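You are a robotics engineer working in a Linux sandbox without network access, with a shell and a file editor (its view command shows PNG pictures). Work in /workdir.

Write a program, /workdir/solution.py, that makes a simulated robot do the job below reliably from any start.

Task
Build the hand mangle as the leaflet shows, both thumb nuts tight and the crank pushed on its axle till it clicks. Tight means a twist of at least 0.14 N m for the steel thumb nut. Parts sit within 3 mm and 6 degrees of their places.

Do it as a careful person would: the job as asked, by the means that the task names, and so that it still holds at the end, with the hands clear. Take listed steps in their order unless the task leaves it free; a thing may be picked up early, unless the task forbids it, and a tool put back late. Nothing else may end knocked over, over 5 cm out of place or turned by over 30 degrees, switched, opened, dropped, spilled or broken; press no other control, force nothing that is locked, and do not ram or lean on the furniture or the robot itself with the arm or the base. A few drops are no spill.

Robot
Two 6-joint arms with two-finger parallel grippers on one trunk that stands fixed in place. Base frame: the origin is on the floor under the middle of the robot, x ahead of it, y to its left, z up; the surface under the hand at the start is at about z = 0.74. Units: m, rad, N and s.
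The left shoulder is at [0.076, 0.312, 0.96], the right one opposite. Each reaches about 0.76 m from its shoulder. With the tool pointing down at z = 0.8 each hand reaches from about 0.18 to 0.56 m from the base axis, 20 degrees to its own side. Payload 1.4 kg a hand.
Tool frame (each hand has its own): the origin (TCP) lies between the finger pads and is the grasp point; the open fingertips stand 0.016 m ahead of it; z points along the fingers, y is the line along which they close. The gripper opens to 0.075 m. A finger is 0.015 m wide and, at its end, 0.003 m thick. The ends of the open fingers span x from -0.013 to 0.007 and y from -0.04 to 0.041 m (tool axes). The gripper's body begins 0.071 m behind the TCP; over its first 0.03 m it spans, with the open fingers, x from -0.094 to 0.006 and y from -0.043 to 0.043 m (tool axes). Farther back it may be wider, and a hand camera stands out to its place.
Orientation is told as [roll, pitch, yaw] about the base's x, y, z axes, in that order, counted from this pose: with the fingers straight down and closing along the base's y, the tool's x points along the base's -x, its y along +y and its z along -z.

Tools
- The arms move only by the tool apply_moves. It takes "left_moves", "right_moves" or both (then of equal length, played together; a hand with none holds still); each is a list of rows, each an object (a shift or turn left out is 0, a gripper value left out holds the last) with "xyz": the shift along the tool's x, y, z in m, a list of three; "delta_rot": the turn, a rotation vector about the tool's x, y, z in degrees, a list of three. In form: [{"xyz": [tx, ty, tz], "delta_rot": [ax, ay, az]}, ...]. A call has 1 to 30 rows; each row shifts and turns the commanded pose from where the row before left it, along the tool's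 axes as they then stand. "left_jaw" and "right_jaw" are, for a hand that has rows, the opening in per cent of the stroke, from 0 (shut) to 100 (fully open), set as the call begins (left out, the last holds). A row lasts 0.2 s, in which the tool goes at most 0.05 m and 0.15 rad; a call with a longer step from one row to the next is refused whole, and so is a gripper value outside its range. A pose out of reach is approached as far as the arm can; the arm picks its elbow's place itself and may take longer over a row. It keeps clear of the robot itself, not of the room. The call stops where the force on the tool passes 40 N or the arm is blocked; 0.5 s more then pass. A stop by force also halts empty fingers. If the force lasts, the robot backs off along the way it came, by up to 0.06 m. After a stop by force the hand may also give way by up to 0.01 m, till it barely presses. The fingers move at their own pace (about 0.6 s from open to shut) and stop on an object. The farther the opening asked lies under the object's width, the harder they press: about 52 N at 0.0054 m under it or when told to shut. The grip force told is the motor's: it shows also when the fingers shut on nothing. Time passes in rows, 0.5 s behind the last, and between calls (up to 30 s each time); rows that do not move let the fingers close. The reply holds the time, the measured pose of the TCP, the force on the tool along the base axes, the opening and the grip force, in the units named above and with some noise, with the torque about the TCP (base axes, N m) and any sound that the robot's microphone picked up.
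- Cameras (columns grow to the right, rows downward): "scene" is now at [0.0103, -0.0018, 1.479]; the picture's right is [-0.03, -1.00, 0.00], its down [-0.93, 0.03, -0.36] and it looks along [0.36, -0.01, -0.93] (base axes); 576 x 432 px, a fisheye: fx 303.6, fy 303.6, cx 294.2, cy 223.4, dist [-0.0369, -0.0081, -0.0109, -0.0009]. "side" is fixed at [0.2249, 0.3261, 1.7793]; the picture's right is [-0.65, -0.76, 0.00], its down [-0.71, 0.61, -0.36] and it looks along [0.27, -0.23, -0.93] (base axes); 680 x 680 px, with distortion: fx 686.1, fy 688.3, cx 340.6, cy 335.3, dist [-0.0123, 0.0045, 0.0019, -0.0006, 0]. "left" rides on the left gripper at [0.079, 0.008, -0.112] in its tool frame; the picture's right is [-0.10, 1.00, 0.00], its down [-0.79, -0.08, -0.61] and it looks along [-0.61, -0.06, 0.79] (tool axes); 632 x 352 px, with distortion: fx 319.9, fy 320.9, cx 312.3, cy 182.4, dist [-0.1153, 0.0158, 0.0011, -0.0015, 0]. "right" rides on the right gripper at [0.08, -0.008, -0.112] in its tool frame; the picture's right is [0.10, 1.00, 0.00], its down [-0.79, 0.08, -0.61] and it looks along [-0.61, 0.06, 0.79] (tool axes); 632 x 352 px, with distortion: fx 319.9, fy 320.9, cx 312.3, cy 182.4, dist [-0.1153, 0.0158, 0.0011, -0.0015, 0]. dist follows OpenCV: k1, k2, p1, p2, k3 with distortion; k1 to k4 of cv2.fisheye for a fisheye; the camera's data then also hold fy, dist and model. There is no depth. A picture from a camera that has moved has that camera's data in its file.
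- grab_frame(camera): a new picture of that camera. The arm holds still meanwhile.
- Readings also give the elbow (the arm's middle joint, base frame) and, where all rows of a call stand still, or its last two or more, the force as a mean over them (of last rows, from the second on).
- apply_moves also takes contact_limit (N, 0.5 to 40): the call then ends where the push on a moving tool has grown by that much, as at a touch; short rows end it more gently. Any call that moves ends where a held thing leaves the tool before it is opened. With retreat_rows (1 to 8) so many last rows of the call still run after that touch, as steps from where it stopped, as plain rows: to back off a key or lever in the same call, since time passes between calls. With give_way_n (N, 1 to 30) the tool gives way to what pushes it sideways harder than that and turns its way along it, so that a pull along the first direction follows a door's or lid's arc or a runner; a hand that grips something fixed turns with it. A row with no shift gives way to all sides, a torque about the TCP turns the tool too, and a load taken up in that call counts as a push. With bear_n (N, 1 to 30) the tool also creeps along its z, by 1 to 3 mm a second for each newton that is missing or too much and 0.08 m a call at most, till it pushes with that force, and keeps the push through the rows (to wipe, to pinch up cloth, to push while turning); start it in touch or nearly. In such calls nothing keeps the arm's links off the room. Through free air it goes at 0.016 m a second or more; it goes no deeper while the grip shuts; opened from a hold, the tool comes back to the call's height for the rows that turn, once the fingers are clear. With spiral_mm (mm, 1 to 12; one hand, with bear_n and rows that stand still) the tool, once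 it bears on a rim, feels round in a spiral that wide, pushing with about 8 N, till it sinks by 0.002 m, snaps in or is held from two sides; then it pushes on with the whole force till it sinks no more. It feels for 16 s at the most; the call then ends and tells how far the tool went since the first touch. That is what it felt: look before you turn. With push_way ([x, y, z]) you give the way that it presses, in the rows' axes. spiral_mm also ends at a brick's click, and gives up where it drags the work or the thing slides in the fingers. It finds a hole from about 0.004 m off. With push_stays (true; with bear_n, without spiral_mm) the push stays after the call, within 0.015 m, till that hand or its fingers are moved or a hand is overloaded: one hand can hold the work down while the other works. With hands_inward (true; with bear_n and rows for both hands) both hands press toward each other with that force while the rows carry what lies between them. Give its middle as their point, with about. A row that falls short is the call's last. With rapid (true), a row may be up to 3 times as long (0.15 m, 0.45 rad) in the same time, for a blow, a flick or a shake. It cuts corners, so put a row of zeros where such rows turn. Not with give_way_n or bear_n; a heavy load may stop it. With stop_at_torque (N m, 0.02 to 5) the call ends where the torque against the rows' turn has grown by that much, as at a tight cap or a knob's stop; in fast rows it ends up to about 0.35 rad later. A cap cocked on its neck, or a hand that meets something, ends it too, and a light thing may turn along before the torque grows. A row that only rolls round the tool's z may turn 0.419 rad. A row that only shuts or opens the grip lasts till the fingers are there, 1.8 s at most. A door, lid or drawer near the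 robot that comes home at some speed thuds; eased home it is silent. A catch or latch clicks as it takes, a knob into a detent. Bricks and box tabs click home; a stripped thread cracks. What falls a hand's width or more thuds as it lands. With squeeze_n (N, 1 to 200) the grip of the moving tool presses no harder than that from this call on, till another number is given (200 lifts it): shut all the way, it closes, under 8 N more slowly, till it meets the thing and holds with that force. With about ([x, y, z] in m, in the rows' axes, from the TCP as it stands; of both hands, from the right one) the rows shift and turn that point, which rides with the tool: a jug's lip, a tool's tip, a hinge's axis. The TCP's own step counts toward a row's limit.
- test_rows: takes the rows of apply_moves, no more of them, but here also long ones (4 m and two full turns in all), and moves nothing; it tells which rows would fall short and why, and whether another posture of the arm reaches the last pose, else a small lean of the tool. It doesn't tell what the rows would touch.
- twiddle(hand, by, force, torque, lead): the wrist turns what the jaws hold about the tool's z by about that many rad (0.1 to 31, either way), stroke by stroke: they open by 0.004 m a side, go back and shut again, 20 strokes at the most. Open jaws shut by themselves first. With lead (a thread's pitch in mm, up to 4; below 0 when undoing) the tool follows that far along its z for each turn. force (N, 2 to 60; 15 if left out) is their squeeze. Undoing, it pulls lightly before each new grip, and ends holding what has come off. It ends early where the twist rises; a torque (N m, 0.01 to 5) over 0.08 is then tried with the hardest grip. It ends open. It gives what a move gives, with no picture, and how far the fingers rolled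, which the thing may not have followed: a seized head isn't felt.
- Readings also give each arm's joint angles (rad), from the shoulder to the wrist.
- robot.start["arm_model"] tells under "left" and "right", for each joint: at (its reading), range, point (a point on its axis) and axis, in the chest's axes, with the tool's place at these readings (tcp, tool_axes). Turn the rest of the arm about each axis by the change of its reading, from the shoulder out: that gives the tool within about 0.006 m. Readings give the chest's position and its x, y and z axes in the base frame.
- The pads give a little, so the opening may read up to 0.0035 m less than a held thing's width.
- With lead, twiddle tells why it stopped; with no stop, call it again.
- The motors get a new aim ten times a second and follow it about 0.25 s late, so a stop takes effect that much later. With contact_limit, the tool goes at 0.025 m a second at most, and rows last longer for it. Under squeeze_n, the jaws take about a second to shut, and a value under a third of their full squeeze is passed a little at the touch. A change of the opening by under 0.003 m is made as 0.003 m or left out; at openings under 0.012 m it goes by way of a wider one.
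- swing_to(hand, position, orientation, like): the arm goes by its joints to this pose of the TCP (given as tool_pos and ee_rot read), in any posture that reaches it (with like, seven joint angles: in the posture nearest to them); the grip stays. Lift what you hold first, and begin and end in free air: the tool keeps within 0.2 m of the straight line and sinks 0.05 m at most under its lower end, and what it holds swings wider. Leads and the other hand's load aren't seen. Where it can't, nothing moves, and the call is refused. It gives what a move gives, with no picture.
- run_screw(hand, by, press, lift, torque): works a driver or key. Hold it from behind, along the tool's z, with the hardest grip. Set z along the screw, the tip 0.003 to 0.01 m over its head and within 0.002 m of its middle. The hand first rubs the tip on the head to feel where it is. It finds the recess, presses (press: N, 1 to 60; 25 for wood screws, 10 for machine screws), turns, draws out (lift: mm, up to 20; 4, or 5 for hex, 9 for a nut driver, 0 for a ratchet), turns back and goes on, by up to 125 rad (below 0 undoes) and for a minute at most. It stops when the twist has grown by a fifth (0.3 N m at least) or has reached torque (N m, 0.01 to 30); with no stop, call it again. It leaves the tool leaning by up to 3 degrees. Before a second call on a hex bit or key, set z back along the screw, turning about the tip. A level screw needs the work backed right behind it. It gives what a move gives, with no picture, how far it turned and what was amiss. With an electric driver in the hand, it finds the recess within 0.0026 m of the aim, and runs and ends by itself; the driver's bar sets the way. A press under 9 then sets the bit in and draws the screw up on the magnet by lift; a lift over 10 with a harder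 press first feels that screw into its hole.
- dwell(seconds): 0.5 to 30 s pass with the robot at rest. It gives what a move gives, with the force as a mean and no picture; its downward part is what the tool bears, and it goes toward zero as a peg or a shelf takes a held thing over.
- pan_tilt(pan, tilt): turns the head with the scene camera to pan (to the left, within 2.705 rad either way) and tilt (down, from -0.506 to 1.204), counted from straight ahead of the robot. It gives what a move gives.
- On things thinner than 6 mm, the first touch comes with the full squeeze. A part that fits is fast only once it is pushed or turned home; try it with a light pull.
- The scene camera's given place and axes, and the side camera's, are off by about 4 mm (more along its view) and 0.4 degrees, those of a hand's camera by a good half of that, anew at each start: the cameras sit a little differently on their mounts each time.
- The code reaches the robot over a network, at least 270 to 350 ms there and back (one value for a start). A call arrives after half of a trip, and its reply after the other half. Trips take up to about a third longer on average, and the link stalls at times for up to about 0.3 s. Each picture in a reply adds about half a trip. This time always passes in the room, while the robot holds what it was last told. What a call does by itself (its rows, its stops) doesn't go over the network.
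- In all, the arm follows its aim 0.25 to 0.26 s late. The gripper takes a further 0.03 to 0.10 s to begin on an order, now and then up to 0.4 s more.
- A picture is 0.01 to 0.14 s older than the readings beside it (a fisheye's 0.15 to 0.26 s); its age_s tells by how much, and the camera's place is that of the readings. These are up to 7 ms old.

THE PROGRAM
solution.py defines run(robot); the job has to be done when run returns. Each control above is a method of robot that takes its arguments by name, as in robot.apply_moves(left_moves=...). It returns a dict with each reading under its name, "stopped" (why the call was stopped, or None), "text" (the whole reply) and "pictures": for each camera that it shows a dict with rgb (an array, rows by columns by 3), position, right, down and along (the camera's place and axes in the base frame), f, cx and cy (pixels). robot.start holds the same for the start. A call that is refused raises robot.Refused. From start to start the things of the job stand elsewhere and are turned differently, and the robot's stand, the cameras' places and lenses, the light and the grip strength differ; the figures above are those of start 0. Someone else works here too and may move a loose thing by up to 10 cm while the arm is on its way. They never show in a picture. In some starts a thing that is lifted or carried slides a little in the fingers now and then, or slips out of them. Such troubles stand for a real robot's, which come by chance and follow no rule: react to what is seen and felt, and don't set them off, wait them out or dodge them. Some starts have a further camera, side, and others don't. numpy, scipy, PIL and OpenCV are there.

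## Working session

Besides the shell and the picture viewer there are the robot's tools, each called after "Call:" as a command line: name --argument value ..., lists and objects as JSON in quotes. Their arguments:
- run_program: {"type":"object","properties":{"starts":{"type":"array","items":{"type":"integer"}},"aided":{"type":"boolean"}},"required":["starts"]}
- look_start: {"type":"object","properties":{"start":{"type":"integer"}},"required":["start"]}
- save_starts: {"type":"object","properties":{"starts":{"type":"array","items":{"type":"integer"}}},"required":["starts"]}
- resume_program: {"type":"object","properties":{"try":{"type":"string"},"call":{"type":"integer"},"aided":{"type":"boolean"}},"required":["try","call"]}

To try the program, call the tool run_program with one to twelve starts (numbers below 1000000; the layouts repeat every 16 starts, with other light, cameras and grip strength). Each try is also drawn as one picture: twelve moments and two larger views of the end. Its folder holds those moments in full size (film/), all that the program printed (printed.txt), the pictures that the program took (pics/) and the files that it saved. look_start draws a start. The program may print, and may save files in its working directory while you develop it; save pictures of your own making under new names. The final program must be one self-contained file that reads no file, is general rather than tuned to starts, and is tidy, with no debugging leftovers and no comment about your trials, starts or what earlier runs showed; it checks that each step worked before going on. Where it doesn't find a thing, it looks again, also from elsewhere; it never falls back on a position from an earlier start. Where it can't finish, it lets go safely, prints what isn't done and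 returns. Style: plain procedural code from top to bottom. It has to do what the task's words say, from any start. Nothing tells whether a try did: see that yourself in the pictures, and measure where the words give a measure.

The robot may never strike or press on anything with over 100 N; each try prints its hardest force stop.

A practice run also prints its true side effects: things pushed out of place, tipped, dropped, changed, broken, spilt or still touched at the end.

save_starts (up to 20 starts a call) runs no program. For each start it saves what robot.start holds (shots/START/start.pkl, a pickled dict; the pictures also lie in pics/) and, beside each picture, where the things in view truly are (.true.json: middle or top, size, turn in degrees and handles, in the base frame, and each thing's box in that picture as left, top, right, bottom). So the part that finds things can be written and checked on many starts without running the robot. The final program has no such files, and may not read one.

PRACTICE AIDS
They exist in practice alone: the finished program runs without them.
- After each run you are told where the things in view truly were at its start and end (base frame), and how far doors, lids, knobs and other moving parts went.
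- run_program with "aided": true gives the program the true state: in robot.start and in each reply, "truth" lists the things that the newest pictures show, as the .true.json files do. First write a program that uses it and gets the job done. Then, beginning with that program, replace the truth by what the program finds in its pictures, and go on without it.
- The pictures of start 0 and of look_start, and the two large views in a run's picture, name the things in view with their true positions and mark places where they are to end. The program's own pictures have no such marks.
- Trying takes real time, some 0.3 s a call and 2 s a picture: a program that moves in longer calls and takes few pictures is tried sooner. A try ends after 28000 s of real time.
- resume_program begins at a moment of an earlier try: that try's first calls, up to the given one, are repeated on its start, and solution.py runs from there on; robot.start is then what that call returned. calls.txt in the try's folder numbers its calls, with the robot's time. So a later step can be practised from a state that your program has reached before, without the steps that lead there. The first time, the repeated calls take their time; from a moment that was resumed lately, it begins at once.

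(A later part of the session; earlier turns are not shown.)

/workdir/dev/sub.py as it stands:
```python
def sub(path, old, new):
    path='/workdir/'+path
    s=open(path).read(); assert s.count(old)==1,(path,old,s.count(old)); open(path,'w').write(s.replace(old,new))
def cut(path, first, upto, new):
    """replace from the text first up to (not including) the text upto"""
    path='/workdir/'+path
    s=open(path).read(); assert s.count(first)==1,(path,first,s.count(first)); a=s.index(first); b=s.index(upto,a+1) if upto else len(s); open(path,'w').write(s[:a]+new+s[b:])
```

```bash
cd /workdir; wc -l src/*.py; cat /tmp/e.py
```

```text
   152 src/a_geometry.py
   170 src/b_shapes.py
   155 src/c_belief.py
   354 src/d_seeing.py
   278 src/d_spotting.py
   291 src/e_moving.py
   247 src/f_planning.py
    61 src/g_start.py
   182 src/h_handling.py
   202 src/i_building.py
    60 src/j_finishing.py
  2152 total
from sub import *
# ---- shapes of the arm
sub('src/b_shapes.py',"LEAFLET = hull(","""WRIST = shape([rod([(40, -101), (52, -150), (52, -260)], 'black', (-44, 0)), box((0, 100), (-18, 18), (-140, -104), 'black')], step=900)
FOREARM = shape([hull([(x, y, x / 4 + z) for x in (-40, 290) for y in (-48, 48) for z in (-55, 55)], 'white')], step=900)
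LEAFLET = hull(""")
cut('src/c_belief.py',"def obstacles():","def clearance(",'''def arm_bodies(hand, q=None):
    """An arm's shapes, posed on the board."""
    T, elbow = tool(hand, q), chain(hand, arms[hand]['q'] if q is None else q)[0]
    fingers = [(FINGERS[s], T @ shift(EY * s * arms[hand]['opening'] / 2)) for s in BOTH]
    return [(PALM, T), (WRIST, T), (FOREARM, stand() @ elbow), *fingers]


def obstacles(hand):
    """All that a hand has to keep clear of."""
    posed = dict(room=(ROOM, table()), trunk=(TRUNK, stand()), board=(SHAPES['board'], at()))
    posed.update({name: (shape_of(name), where(name)) for name, thing in things.items() if thing['hand'] != hand})
    if len(things) < len(KINDS):
        posed.update({name: (shape_of(name), T) for name, T in lost().items()}, unknown=(UNKNOWN, at()))
    return list(posed.values())


''')
sub('src/c_belief.py',"sighted=False, adrift=False, busy=False, eye=inv(tool) @ read_camera(start['pictures'][hand]))",
 "sighted=False, adrift=False, busy=False, lens=start['pictures'][hand],\n                          eye=inv(tool) @ read_camera(start['pictures'][hand]))")
# ---- seeing things in the other hand
cut('src/d_seeing.py',"def bodies(pic, X=None):","def hidden(",'''def camera_on(pic, carrier, X):
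    """The camera's pose on the board (carrier None) or in a hand's tool."""
    if carrier is None:
        return camera(pic, X)
    if carrier == pic['hand']:
        return arms[carrier]['eye'] @ twist(X[..., SLOT[carrier, 'eye']])
    return inv(tool(carrier, X=X)) @ camera(pic, X)


def carrier_of(pic, name):
    return pic['hand'] if name in FINGER_NAMES else things[name]['hand'] if name in things else None


def bodies(pic, X=None):
    """All that a picture may show: name -> (shape, pose in the camera's frame)."""
    X, hand = world['X'] if X is None else X, pic['hand']
    seen = {carrier: inv(camera_on(pic, carrier, X)) for carrier in {None, hand, *(thing['hand'] for thing in things.values())}}
    out = {'board': (SHAPES['board'], seen[None])}
    if hand:
        out['palm'] = (PALM, seen[hand])
        out.update({name: (FINGERS[s], seen[hand] @ shift(EY * s * pic['opening'] / 2)) for name, s in zip(FINGER_NAMES, BOTH)})
    out.update({('arm', k): (body, seen[None] @ T) for k, (body, T) in enumerate(pic['other_arm'])})
    out.update({name: (shape_of(name), seen[None] @ T) for name, T in lost().items()})
    out.update({name: (shape_of(name), seen[thing['hand']] @ own_pose(name, X)) for name, thing in things.items()})
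    return out


''')
cut('src/d_seeing.py',"def camera_slopes(pic, X):","def fit_all(",'''def camera_slopes(pic, carrier, X):
    """How the camera's twist on a carrier depends on the state."""
    keys = ['stand', 'head'] + [(hand, term) for hand in {pic['hand'], carrier} - {None} for term in ARM_TERMS]
    used, slopes = np.concatenate([SLOT[key] for key in keys]), np.zeros((6, len(X)))
    slopes[:, used] = untwist(inv(camera_on(pic, carrier, X)) @ camera_on(pic, carrier, X + np.eye(len(X))[used] * 1e-6)).T / 1e-6
    return slopes


''')
sub('src/d_seeing.py',"    on_board, on_hand = camera_slopes(pic, X)\n","    slopes = {carrier: camera_slopes(pic, carrier, X) for carrier in {carrier_of(pic, name) for name in names}}\n")
sub('src/d_seeing.py',"""            carried = name in FINGER_NAMES or name in things and things[name]['hand']
            A = -adjoint(inv(M)) @ (on_hand if carried else on_board)
""","""            A = -adjoint(inv(M)) @ slopes[carrier_of(pic, name)]
""")
sub('src/d_seeing.py',"A = camera_slopes(pic, world['X'])[guides == FINGER_NAMES]","A = camera_slopes(pic, carrier_of(pic, guides[0]), world['X'])")
sub('src/d_seeing.py',"A = camera_slopes(pic, world['X'])[0]","A = camera_slopes(pic, None, world['X'])")
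cut('src/d_seeing.py',"def take_picture(robot, name):","    loosen('stand', np.array([.1, .1, 0",'''def take_picture(robot, name):
    hand = name if name in SIDE else None
    pic = dict(robot.grab_frame(camera=name)['pictures'][name], hand=hand, other_arm=[], matches={})
    pic.update(image=pic['rgb'].astype(np.float32), read=read_camera(pic), up=read_camera(pic)[2, :3])
    if hand:
        pic.update(opening=arms[hand]['opening'], other_arm=arm_bodies(OTHER[hand]))
    for hand, arm in arms.items():
        # an arm's unexplained error fades into a new one as the arm moves
        kept, i = np.exp(-np.linalg.norm(arm['q'] - arm['seen_at']) / .6 - .02), SLOT[hand, 'drift']
        world['X'][i] *= kept
        world['P'][i] *= kept
        world['P'][:, i] *= kept
        loosen((hand, 'drift'), np.array(ARM_TERMS['drift'][1]) * 1e-3 * np.sqrt(1 - kept ** 2))
        arm['seen_at'] = arm['q']
''')
sub('src/d_spotting.py',"if (c['colour'] in alike or name == 'palm' or name in FINGER_NAMES) and C[:, 2].min() > 0:","if (c['colour'] in alike or name not in ('board', *KINDS)) and C[:, 2].min() > 0:")
# ---- rows are rounded by the robot
cut('src/e_moving.py',"def play(robot, aims, **options):","def relax(hand):",'''def rows_along(hand, path):
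    """Rows that take the command along a path. The robot rounds each row, and the next one makes up for that."""
    T, rows = forward(hand, arms[hand]['aim']), []
    for goal in forward(hand, path):
        x = untwist(inv(T) @ goal)
        xyz, degrees = x[:3].round(4), (x[3:] / DEG).round(2)
        rows.append(dict(xyz=xyz.tolist(), delta_rot=degrees.tolist()))
        T = T @ twist(np.r_[xyz, degrees * DEG])
    arms[hand]['aim'] = inverse(hand, T)[0]
    return rows


def play(robot, aims, **options):
    """Commands joint angles, a row at a time; aims holds a path for each hand that moves."""
    paths = {hand: np.vstack([arms[hand]['aim'], np.clip(path, Q_LOW + .005, Q_HIGH - .005)]) for hand, path in aims.items()}
    cuts = np.max([lengths(strides(hand, path), .045, .14) for hand, path in paths.items()], axis=0).astype(int) + 1
    s = np.cumsum(np.repeat(1 / cuts, cuts))
    for first in range(0, len(s), 30):
        rows = {hand + '_moves': rows_along(hand, between(path, s[first:first + 30])) for hand, path in paths.items()}
        reply = note(robot.apply_moves(**rows, **options))
        if reply['stopped']:
            for hand in aims:
                lose_aim(hand)
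            raise Stopped(reply['stopped'])
    return reply


''')
```

```bash
cd /workdir; cat src/a_geometry.py src/b_shapes.py
```

```text
"""Builds the hand mangle.

Everything is reckoned in the frame of the work board: the origin lies on the board under the middle of the
mangle's base, x points away from the robot, y along the rollers, z up. Shapes are given in mm, poses in m.
"""
import itertools
import os

os.environ.setdefault("OMP_NUM_THREADS", "1")
os.environ.setdefault("OPENBLAS_NUM_THREADS", "1")

import cv2
import numpy as np
from scipy.spatial import ConvexHull
from scipy.spatial.transform import Rotation

cv2.setNumThreads(1)
MM = 1e-3
DEG = np.pi / 180
EX, EY, EZ = np.eye(3)


# ---------------------------------------------------------------- poses (single or stacked)

def unit(v):
    return v / np.maximum(np.linalg.norm(v, axis=-1, keepdims=True), 1e-12)


def pose(R=np.eye(3), p=(0, 0, 0)):
    T = np.zeros(np.broadcast_shapes(np.shape(R)[:-2], np.shape(p)[:-1]) + (4, 4))
    T[..., :3, :3], T[..., :3, 3], T[..., 3, 3] = R, p, 1
    return T


def shift(p):
    return pose(p=p)


def at(x=0, y=0, z=0):
    return shift(np.array([x, y, z]) * MM)


def spin(v):
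    v = np.array(v, float)
    return pose(Rotation.from_rotvec(v.reshape(-1, 3)).as_matrix().reshape(v.shape[:-1] + (3, 3)))


def turn(axis, angle):
    return spin(np.multiply.outer(angle, axis))


def twist(x):
    return pose(spin(x[..., 3:])[..., :3, :3], x[..., :3])


def untwist(T):
    v = Rotation.from_matrix(T[..., :3, :3].reshape(-1, 3, 3)).as_rotvec()
    return np.concatenate([T[..., :3, 3], v.reshape(T.shape[:-2] + (3,))], -1)


def inv(T):
    R = np.swapaxes(T[..., :3, :3], -1, -2)
    return pose(R, -(R @ T[..., :3, 3:])[..., 0])


def move(T, P):
    P = np.asarray(P)
    if P.ndim == 1:
        return T[..., :3, :3] @ P + T[..., :3, 3]
    return P @ np.swapaxes(T[..., :3, :3], -1, -2) + T[..., None, :3, 3]


def adjoint(T):
    R, p = T[:3, :3], T[:3, 3]
    return np.block([[R, np.cross(p, R.T).T], [np.zeros((3, 3)), R]])


def bend(a, b):
    """The shortest turn that takes direction a into direction b."""
    axis = np.cross(a, b)
    return turn(unit(axis), np.arctan2(np.linalg.norm(axis), np.dot(a, b)))


def about(point, R):
    return shift(point) @ R @ shift(-np.asarray(point))


def grid(*axes):
    return np.stack(np.meshgrid(*axes, indexing='ij'), -1).reshape(-1, len(axes))


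def products(*sets):
    out = np.eye(4)[None]
    for s in sets:
        out = (out[:, None] @ np.reshape(s, (1, -1, 4, 4))).reshape(-1, 4, 4)
    return out


def turns(axis, n):
    return turn(axis, np.arange(n) * 2 * np.pi / n)


# ---------------------------------------------------------------- the arms' kinematics

SIDE = {'left': 1, 'right': -1}
OTHER = {'left': 'right', 'right': 'left'}
DOWN = turn(EY, np.pi)
Q_LOW = np.array([-2.583, -1.535, 0.035, -1.535, 0.035, -2.059])
Q_HIGH = np.array([3.019, 2.059, 3.054, 1.535, 3.106, 2.059])
FLANGE = at(166.3, 0, -44) @ turn(EY, np.pi / 2)


def chain(hand, q):
    """The frames of elbow, wrist and tool at the joint angles q, in the robot's base frame."""
    s = SIDE[hand]
    upper = at(60, 300 * s, 960) @ turn(EZ, -s * q[..., 0]) @ at(20) @ turn(EY, q[..., 1])
    elbow = upper @ at(z=264) @ turn(EY, q[..., 2] - np.pi / 2)
    wrist = elbow @ at(245, 0, 60) @ turn(EY, q[..., 3])
    return elbow, wrist, wrist @ at(74) @ turn(EZ, s * (q[..., 4] - np.pi / 2)) @ turn(EX, -s * q[..., 5]) @ FLANGE


def forward(hand, q):
    return chain(hand, q)[2]


def inverse(hand, T):
    """Joint angles for the tool poses T, and the room left to the nearest limit (rad; negative: out of reach)."""
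    s = SIDE[hand]
    F = T @ inv(FLANGE)
    W = F[..., :3, 3] - [0.06, 0.3 * s, 0.96]
    swing = np.arctan2(W[..., 1], W[..., 0])
    R = turn(EZ, -swing) @ F
    pitch, yaw = np.arctan2(-R[..., 2, 0], R[..., 0, 0]), np.arcsin(R[..., 1, 0].clip(-1, 1))
    roll = np.arctan2(-R[..., 1, 2], R[..., 1, 1])
    r, h = np.hypot(W[..., 0], W[..., 1]) - 0.02 - 0.074 * np.cos(pitch), W[..., 2] + 0.074 * np.sin(pitch)
    a, b = 0.264, np.hypot(0.245, 0.06)
    c = (r * r + h * h - a * a - b * b) / (2 * a * b)
    knee = np.arccos(c.clip(-1, 1))
    q1 = np.arctan2(r, h) - np.arctan2(b * np.sin(knee), a + b * np.cos(knee))
    q2 = knee + np.arctan2(0.06, 0.245)
    q = np.stack([-s * swing, q1, q2, pitch - q1 - q2 + np.pi / 2, np.pi / 2 + s * yaw, -s * roll], -1)
    return q, np.minimum(np.minimum(q - Q_LOW, Q_HIGH - q).min(-1), (0.97 - c) * 1.5)


def jacobian(hand, q, point=(0, 0, 0)):
    """How a point of the tool shifts and how the tool turns (base axes) with each joint."""
    T = forward(hand, np.asarray(q)[..., None, :] + np.eye(7, 6) * 1e-6) @ shift(point)
    D = T[..., :6, :, :] - T[..., 6:, :, :]
    S = D[..., :3, :3] @ np.swapaxes(T[..., 6:, :3, :3], -1, -2)
    return np.swapaxes(np.concatenate([D[..., :3, 3], S[..., [2, 0, 1], [1, 2, 0]]], -1), -1, -2) / 1e-6


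# ---------------------------------------------------------------- shapes, made of convex pieces

GLOSSY = ('steel', 'grey')


def hull(points, colour, blunt=0):
    """A convex piece. The edges of a blunt one are rounded and count for less in a picture."""
    V = np.array(points, float) * MM
    H = ConvexHull(V)
    planes, face = np.unique(H.equations.round(7) + 0., axis=0, return_inverse=True)
    edges = [(*V[np.delete(corners, k)], planes[face[i], :3], planes[face[j], :3])
             for i, corners in enumerate(H.simplices) for k, j in enumerate(H.neighbors[i])
             if i < j and planes[face[i], :3] @ planes[face[j], :3] < 0.9999]
    V = V[H.vertices]
    mid = (V.min(0) + V.max(0)) / 2
    return dict(V=V, planes=planes, edges=edges, colour=colour, blunt=blunt, faces=H.points[H.simplices],
                mid=mid, radius=np.linalg.norm(V - mid, axis=1).max())


def box(x, y, z, colour, blunt=0):
    return hull(grid(x, y, z), colour, blunt)


def circle(r, h, centre=(0, 0), axis=2, n=28):
    a = np.arange(n) * 2 * np.pi / n
    return np.roll(np.c_[centre[0] + r * np.cos(a), centre[1] + r * np.sin(a), np.full(n, h)], axis + 1, axis=1)


def rod(profile, colour, centre=(0, 0), axis=2):
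    return hull(np.vstack([circle(r, h, centre, axis) for r, h in profile]), colour)


def outside(pieces, P):
    """How far the points P lie outside the pieces, at least."""
    return np.min([(P @ c['planes'][:, :3].T + c['planes'][:, 3]).max(-1) for c in pieces], axis=0)


def shape(pieces, holes=(), step=3):
    """Pieces with points along their edges. A row of 'edges' holds place, direction, the two faces' normals,
    weight, sort (0 a corner, 1 a crease, 2 the rim of a hole, 3 a line on a round surface), spacing and gloss."""
    rows = []
    for c in pieces:
        for a, b, m, n in c['edges']:
            length = np.linalg.norm(b - a)
            count = max(1, round(min(length / MM / step, 6 + length / MM / step / 2)))
            rows += [np.r_[a + (t + .5) / count * (b - a), (b - a) / length, m, n, 1 / (1 + c['blunt']),
                           3 * (m @ n > .93), length / count, c['colour'] in GLOSSY] for t in range(count)]
    E = np.array(rows)
    out, side = unit(E[:, 6:9] + E[:, 9:12]), unit(E[:, 6:9] - E[:, 9:12])
    over, left, right = (outside(pieces, E[:, :3] + 2e-4 * d) < 0 for d in (out, side, -side))
    crease = over & (left != right) & (E[:, 13] == 0)
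    E[crease, 13] = 1
    E = E[crease | ~(over | left | right)]
    for r, h, centre, axis, sign in holes:
        C = circle(r, h, centre, axis, 16) * MM
        normal, outward = np.eye(3)[axis] * sign, unit(C - C.mean(0))
        E = np.vstack([E, np.c_[C, np.cross(normal, outward), [normal] * 16, -outward, [[1, 2, r * MM * .4, 0]] * 16]])
    V = np.vstack([c['V'] for c in pieces])
    mid = (V.min(0) + V.max(0)) / 2
    return dict(pieces=pieces, edges=E, V=V, mid=mid, radius=np.linalg.norm(V - mid, axis=1).max())


def skin(pieces, step):
    """Points all over the pieces' surfaces, about step mm apart."""
    P = [c['V'] for c in pieces]
    for corners in np.concatenate([c['faces'] for c in pieces]):
        n = int(np.linalg.norm(corners - np.roll(corners, 1, 0), axis=1).max() / MM / step * 2) + 1
        w = grid(np.arange(n + 1), np.arange(n + 1))
        w = w[w.sum(1) <= n] / n
        P.append(np.c_[w, 1 - w.sum(1)] @ corners)
    P = np.vstack(P)
    P = P[outside(pieces, P) > -1e-5]
    P = P[np.argsort(-np.linalg.norm(P - P.mean(0), axis=1))]
    return P[np.unique(np.floor(P / MM / step + .5), axis=0, return_index=True)[1]]


BOTH = (1, -1)
BOARD_X, BOARD_Y, TABLE_Z = (-249, 99), (-384.5, 361.3), -11
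FRAME_JIGS, ROLLER_JIGS, APRON_JIG, BAR_JIG = (-20, 55), (341, 277), -255, (-190, -10)
STUD_X, STUD_Y, STUD_TOP, BASE_TOP, FRAME_TOP, SOCKET_X = 17.5, 97, 158, 22, 116, -55


def board_shape():
    P = [box(BOARD_X, BOARD_Y, (TABLE_Z, 0), 'brown')]
    for s in BOTH:
        P += [box((x + 9 * s, x + 15.8 * s), (171, 219), (0, 12), 'wood') for x in FRAME_JIGS]
        P += [box((-65 + 52 * e, -65 + 68 * e), (y + 16.4 * s, y + 21.3 * s), (0, 8), 'wood')
              for y in ROLLER_JIGS for e in BOTH]
        P += [box((-15 + 61 * s, -15 + 68.6 * s), (-30, 30), (0, 7), 'wood'),
              box((-45, 15), (131.2 * s, 138.7 * s), (0, 7), 'wood'),
              box((-35, 35), (APRON_JIG + 6.6 * s, APRON_JIG + 13.4 * s), (0, 12.2), 'wood')]
    return shape(P, step=4)


def base_shape():
    P = [box((-75, 44), (-129, 129), (0, BASE_TOP), 'wood', 9)]
    for s in BOTH:
        P += [hull([(x, STUD_Y * s + e * y, BASE_TOP + z) for x in (-27, 27)
                    for y, z in ((8.6, 0), (14, 0), (14, 6), (10.4, 6), (8.6, 3))], 'green', 1) for e in BOTH]
        P += [box((28.8 * s, 31.5 * s), (-50, 50), (BASE_TOP, 27), 'wood', 1),
              box((SOCKET_X + 6.7 * s, SOCKET_X + 12.9 * s), (-58, 58), (BASE_TOP, 36), 'wood'),
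              box((SOCKET_X - 6.7, SOCKET_X + 6.7), (50.7 * s, 58 * s), (BASE_TOP, 36), 'wood'),
              rod([(3, BASE_TOP), (3, STUD_TOP - 1), (2, STUD_TOP)], 'steel', (STUD_X * s, STUD_Y * s))]
    return shape(P)


def frame_shape():
    P = [box((7.2 * s, 28 * s), (-7.8, 7.8), (0, 94), 'green') for s in BOTH]
    return shape(P + [box((-7.2, 7.2), (-7.8, 7.8), (0, 22), 'green')], [(3.7, 94, (STUD_X, 0), 2, 1)], 2)


def bearing_shape(colour, upper):
    """An H of two flanges and a web with a V groove; the upper one is upside down and has a pin."""
    P = []
    cheek = ((13, 0), (9.8, 0), (8.5, 3), (8.5, 15.7), (9.8, 18.7), (13, 18.7))
    for s in BOTH:
        parts = [[(s * x, y, z) for y in (-13, 13) for x, z in ((0, 0), (5.3, 0), (6.6, 3), (6.6, 18.7), (0, 12.1))]]
        parts += [[(s * x, e * y, z) for y, z in cheek for x in (13, 6.6 if z else 5.3)] for e in BOTH]
        P += [hull([(x, y, 18.7 - z if upper else z) for x, y, z in part], colour) for part in parts]
    if upper:
        P.append(rod([(4, 18.7), (4, 25.7), (2.5, 27.7)], colour))
    return shape(P, step=1.5)


def roller_shape(colour, long_end):
    return shape([rod([(17, -83), (17, 83)], colour, axis=1)] +
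                 [rod([(6, 83 * s), (6, (end - 1.5) * s), (4.5, end * s)], 'steel', axis=1)
                  for s, end in ((1, 115), (-1, long_end))], step=2.5)


def pan_shape():
    P = [box((-26.2, 26.2), (-79.2, 79.2), (0, 1.5), 'grey')]
    for s in BOTH:
        P += [box((26.2 * s, 27.8 * s), (-80.8, 80.8), (0, 18), 'grey'),
              box((-26.2, 26.2), (79.2 * s, 80.8 * s), (0, 18), 'grey')]
    return shape(P)


def finger_shape(s):
    knuckle = [(x, s * y, -11) for x in (-26, 6.5) for y in (0, 7.5)]
    tip = [(x, s * y, 16) for x in (-6.5, 6.5) for y in (0, 2.8)]
    root = [(x, s * y, z) for x in (-72, 6.5) for y in (4.4, 25) for z in (-53, -62)]
    return shape([hull(tip + knuckle, 'black'), hull(knuckle + root, 'black', 3)])


SHAPES = dict(
    board=board_shape(), base=base_shape(), frame=frame_shape(), pan=pan_shape(),
    lower_bearing=bearing_shape('brass', False), upper_bearing=bearing_shape('black', True),
    lower_roller=roller_shape('cream', 115), upper_roller=roller_shape('blue', 138),
    buffer=shape([rod([(8.9, 0), (10.1, 6), (10.1, 10), (8.9, 16)], 'red')],
                 [(4.6, 16, (0, 0), 2, 1), (4.6, 0, (0, 0), 2, -1)], 1.5),
    bar=shape([box((-27, 27), (-112, 112), (0, 14), 'wood')],
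              [(3.8, 14, (STUD_X * s, STUD_Y * s), 2, 1) for s in BOTH]),
    nut=shape([rod([(6, 0), (6, 6)], 'steel'), rod([(12, 6), (12, 17)], 'steel')],
              [(3.3, 17, (0, 0), 2, 1), (3.3, 0, (0, 0), 2, -1)], 1.5),
    apron=shape([box((-6, 6), (-50, 50), (0, 47.5), 'wood'), box((-19.7, 19.7), (-74.7, 74.7), (47.5, 55.7), 'wood', 1)]),
    crank=shape([rod([(12, 0), (12, -21)], 'red', axis=1), box((-11.6, 11.6), (-18.4, -11.7), (-71.4, -9.6), 'red', 1),
                 rod([(12, -18.4), (12, -58), (10, -60)], 'wood', (-60, 0), 1)], [(7.6, 0, (0, 0), 1, 1)], 2))
FINGERS = {s: finger_shape(s) for s in BOTH}
PALM = shape([box((-94, 8), (-48, 48), (-101, -64), 'black')], step=50)
WRIST = shape([rod([(40, -101), (52, -150), (52, -260)], 'black', (-44, 0)), box((0, 100), (-18, 18), (-140, -104), 'black')], step=900)
FOREARM = shape([hull([(x, y, x / 4 + z) for x in (-40, 290) for y in (-48, 48) for z in (-55, 55)], 'white')], step=900)
LEAFLET = hull([(x + z * .25, y, z) for x in (122, 300) for y in (-290, 330) for z in (-11, 320)], 'white')
ROOM = shape([box((-280, 900), (-900, 900), (-60, TABLE_Z), 'wood'), LEAFLET,
              box((-280, 400), (-900, -500), (-11, 45), 'white')], step=900)
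UNKNOWN = shape([box((-290, 120), (-460, 400), (-11, 35), 'white')], step=900)
TRUNK = shape([box((-200, 155), (-375, 375), (820, 890), 'black'), box((-200, 70), (-80, 80), (0, 1600), 'black')] +
              [box((0, 125), (245 * s, 355 * s), (890, 1010), 'black') for s in BOTH], step=900)
```

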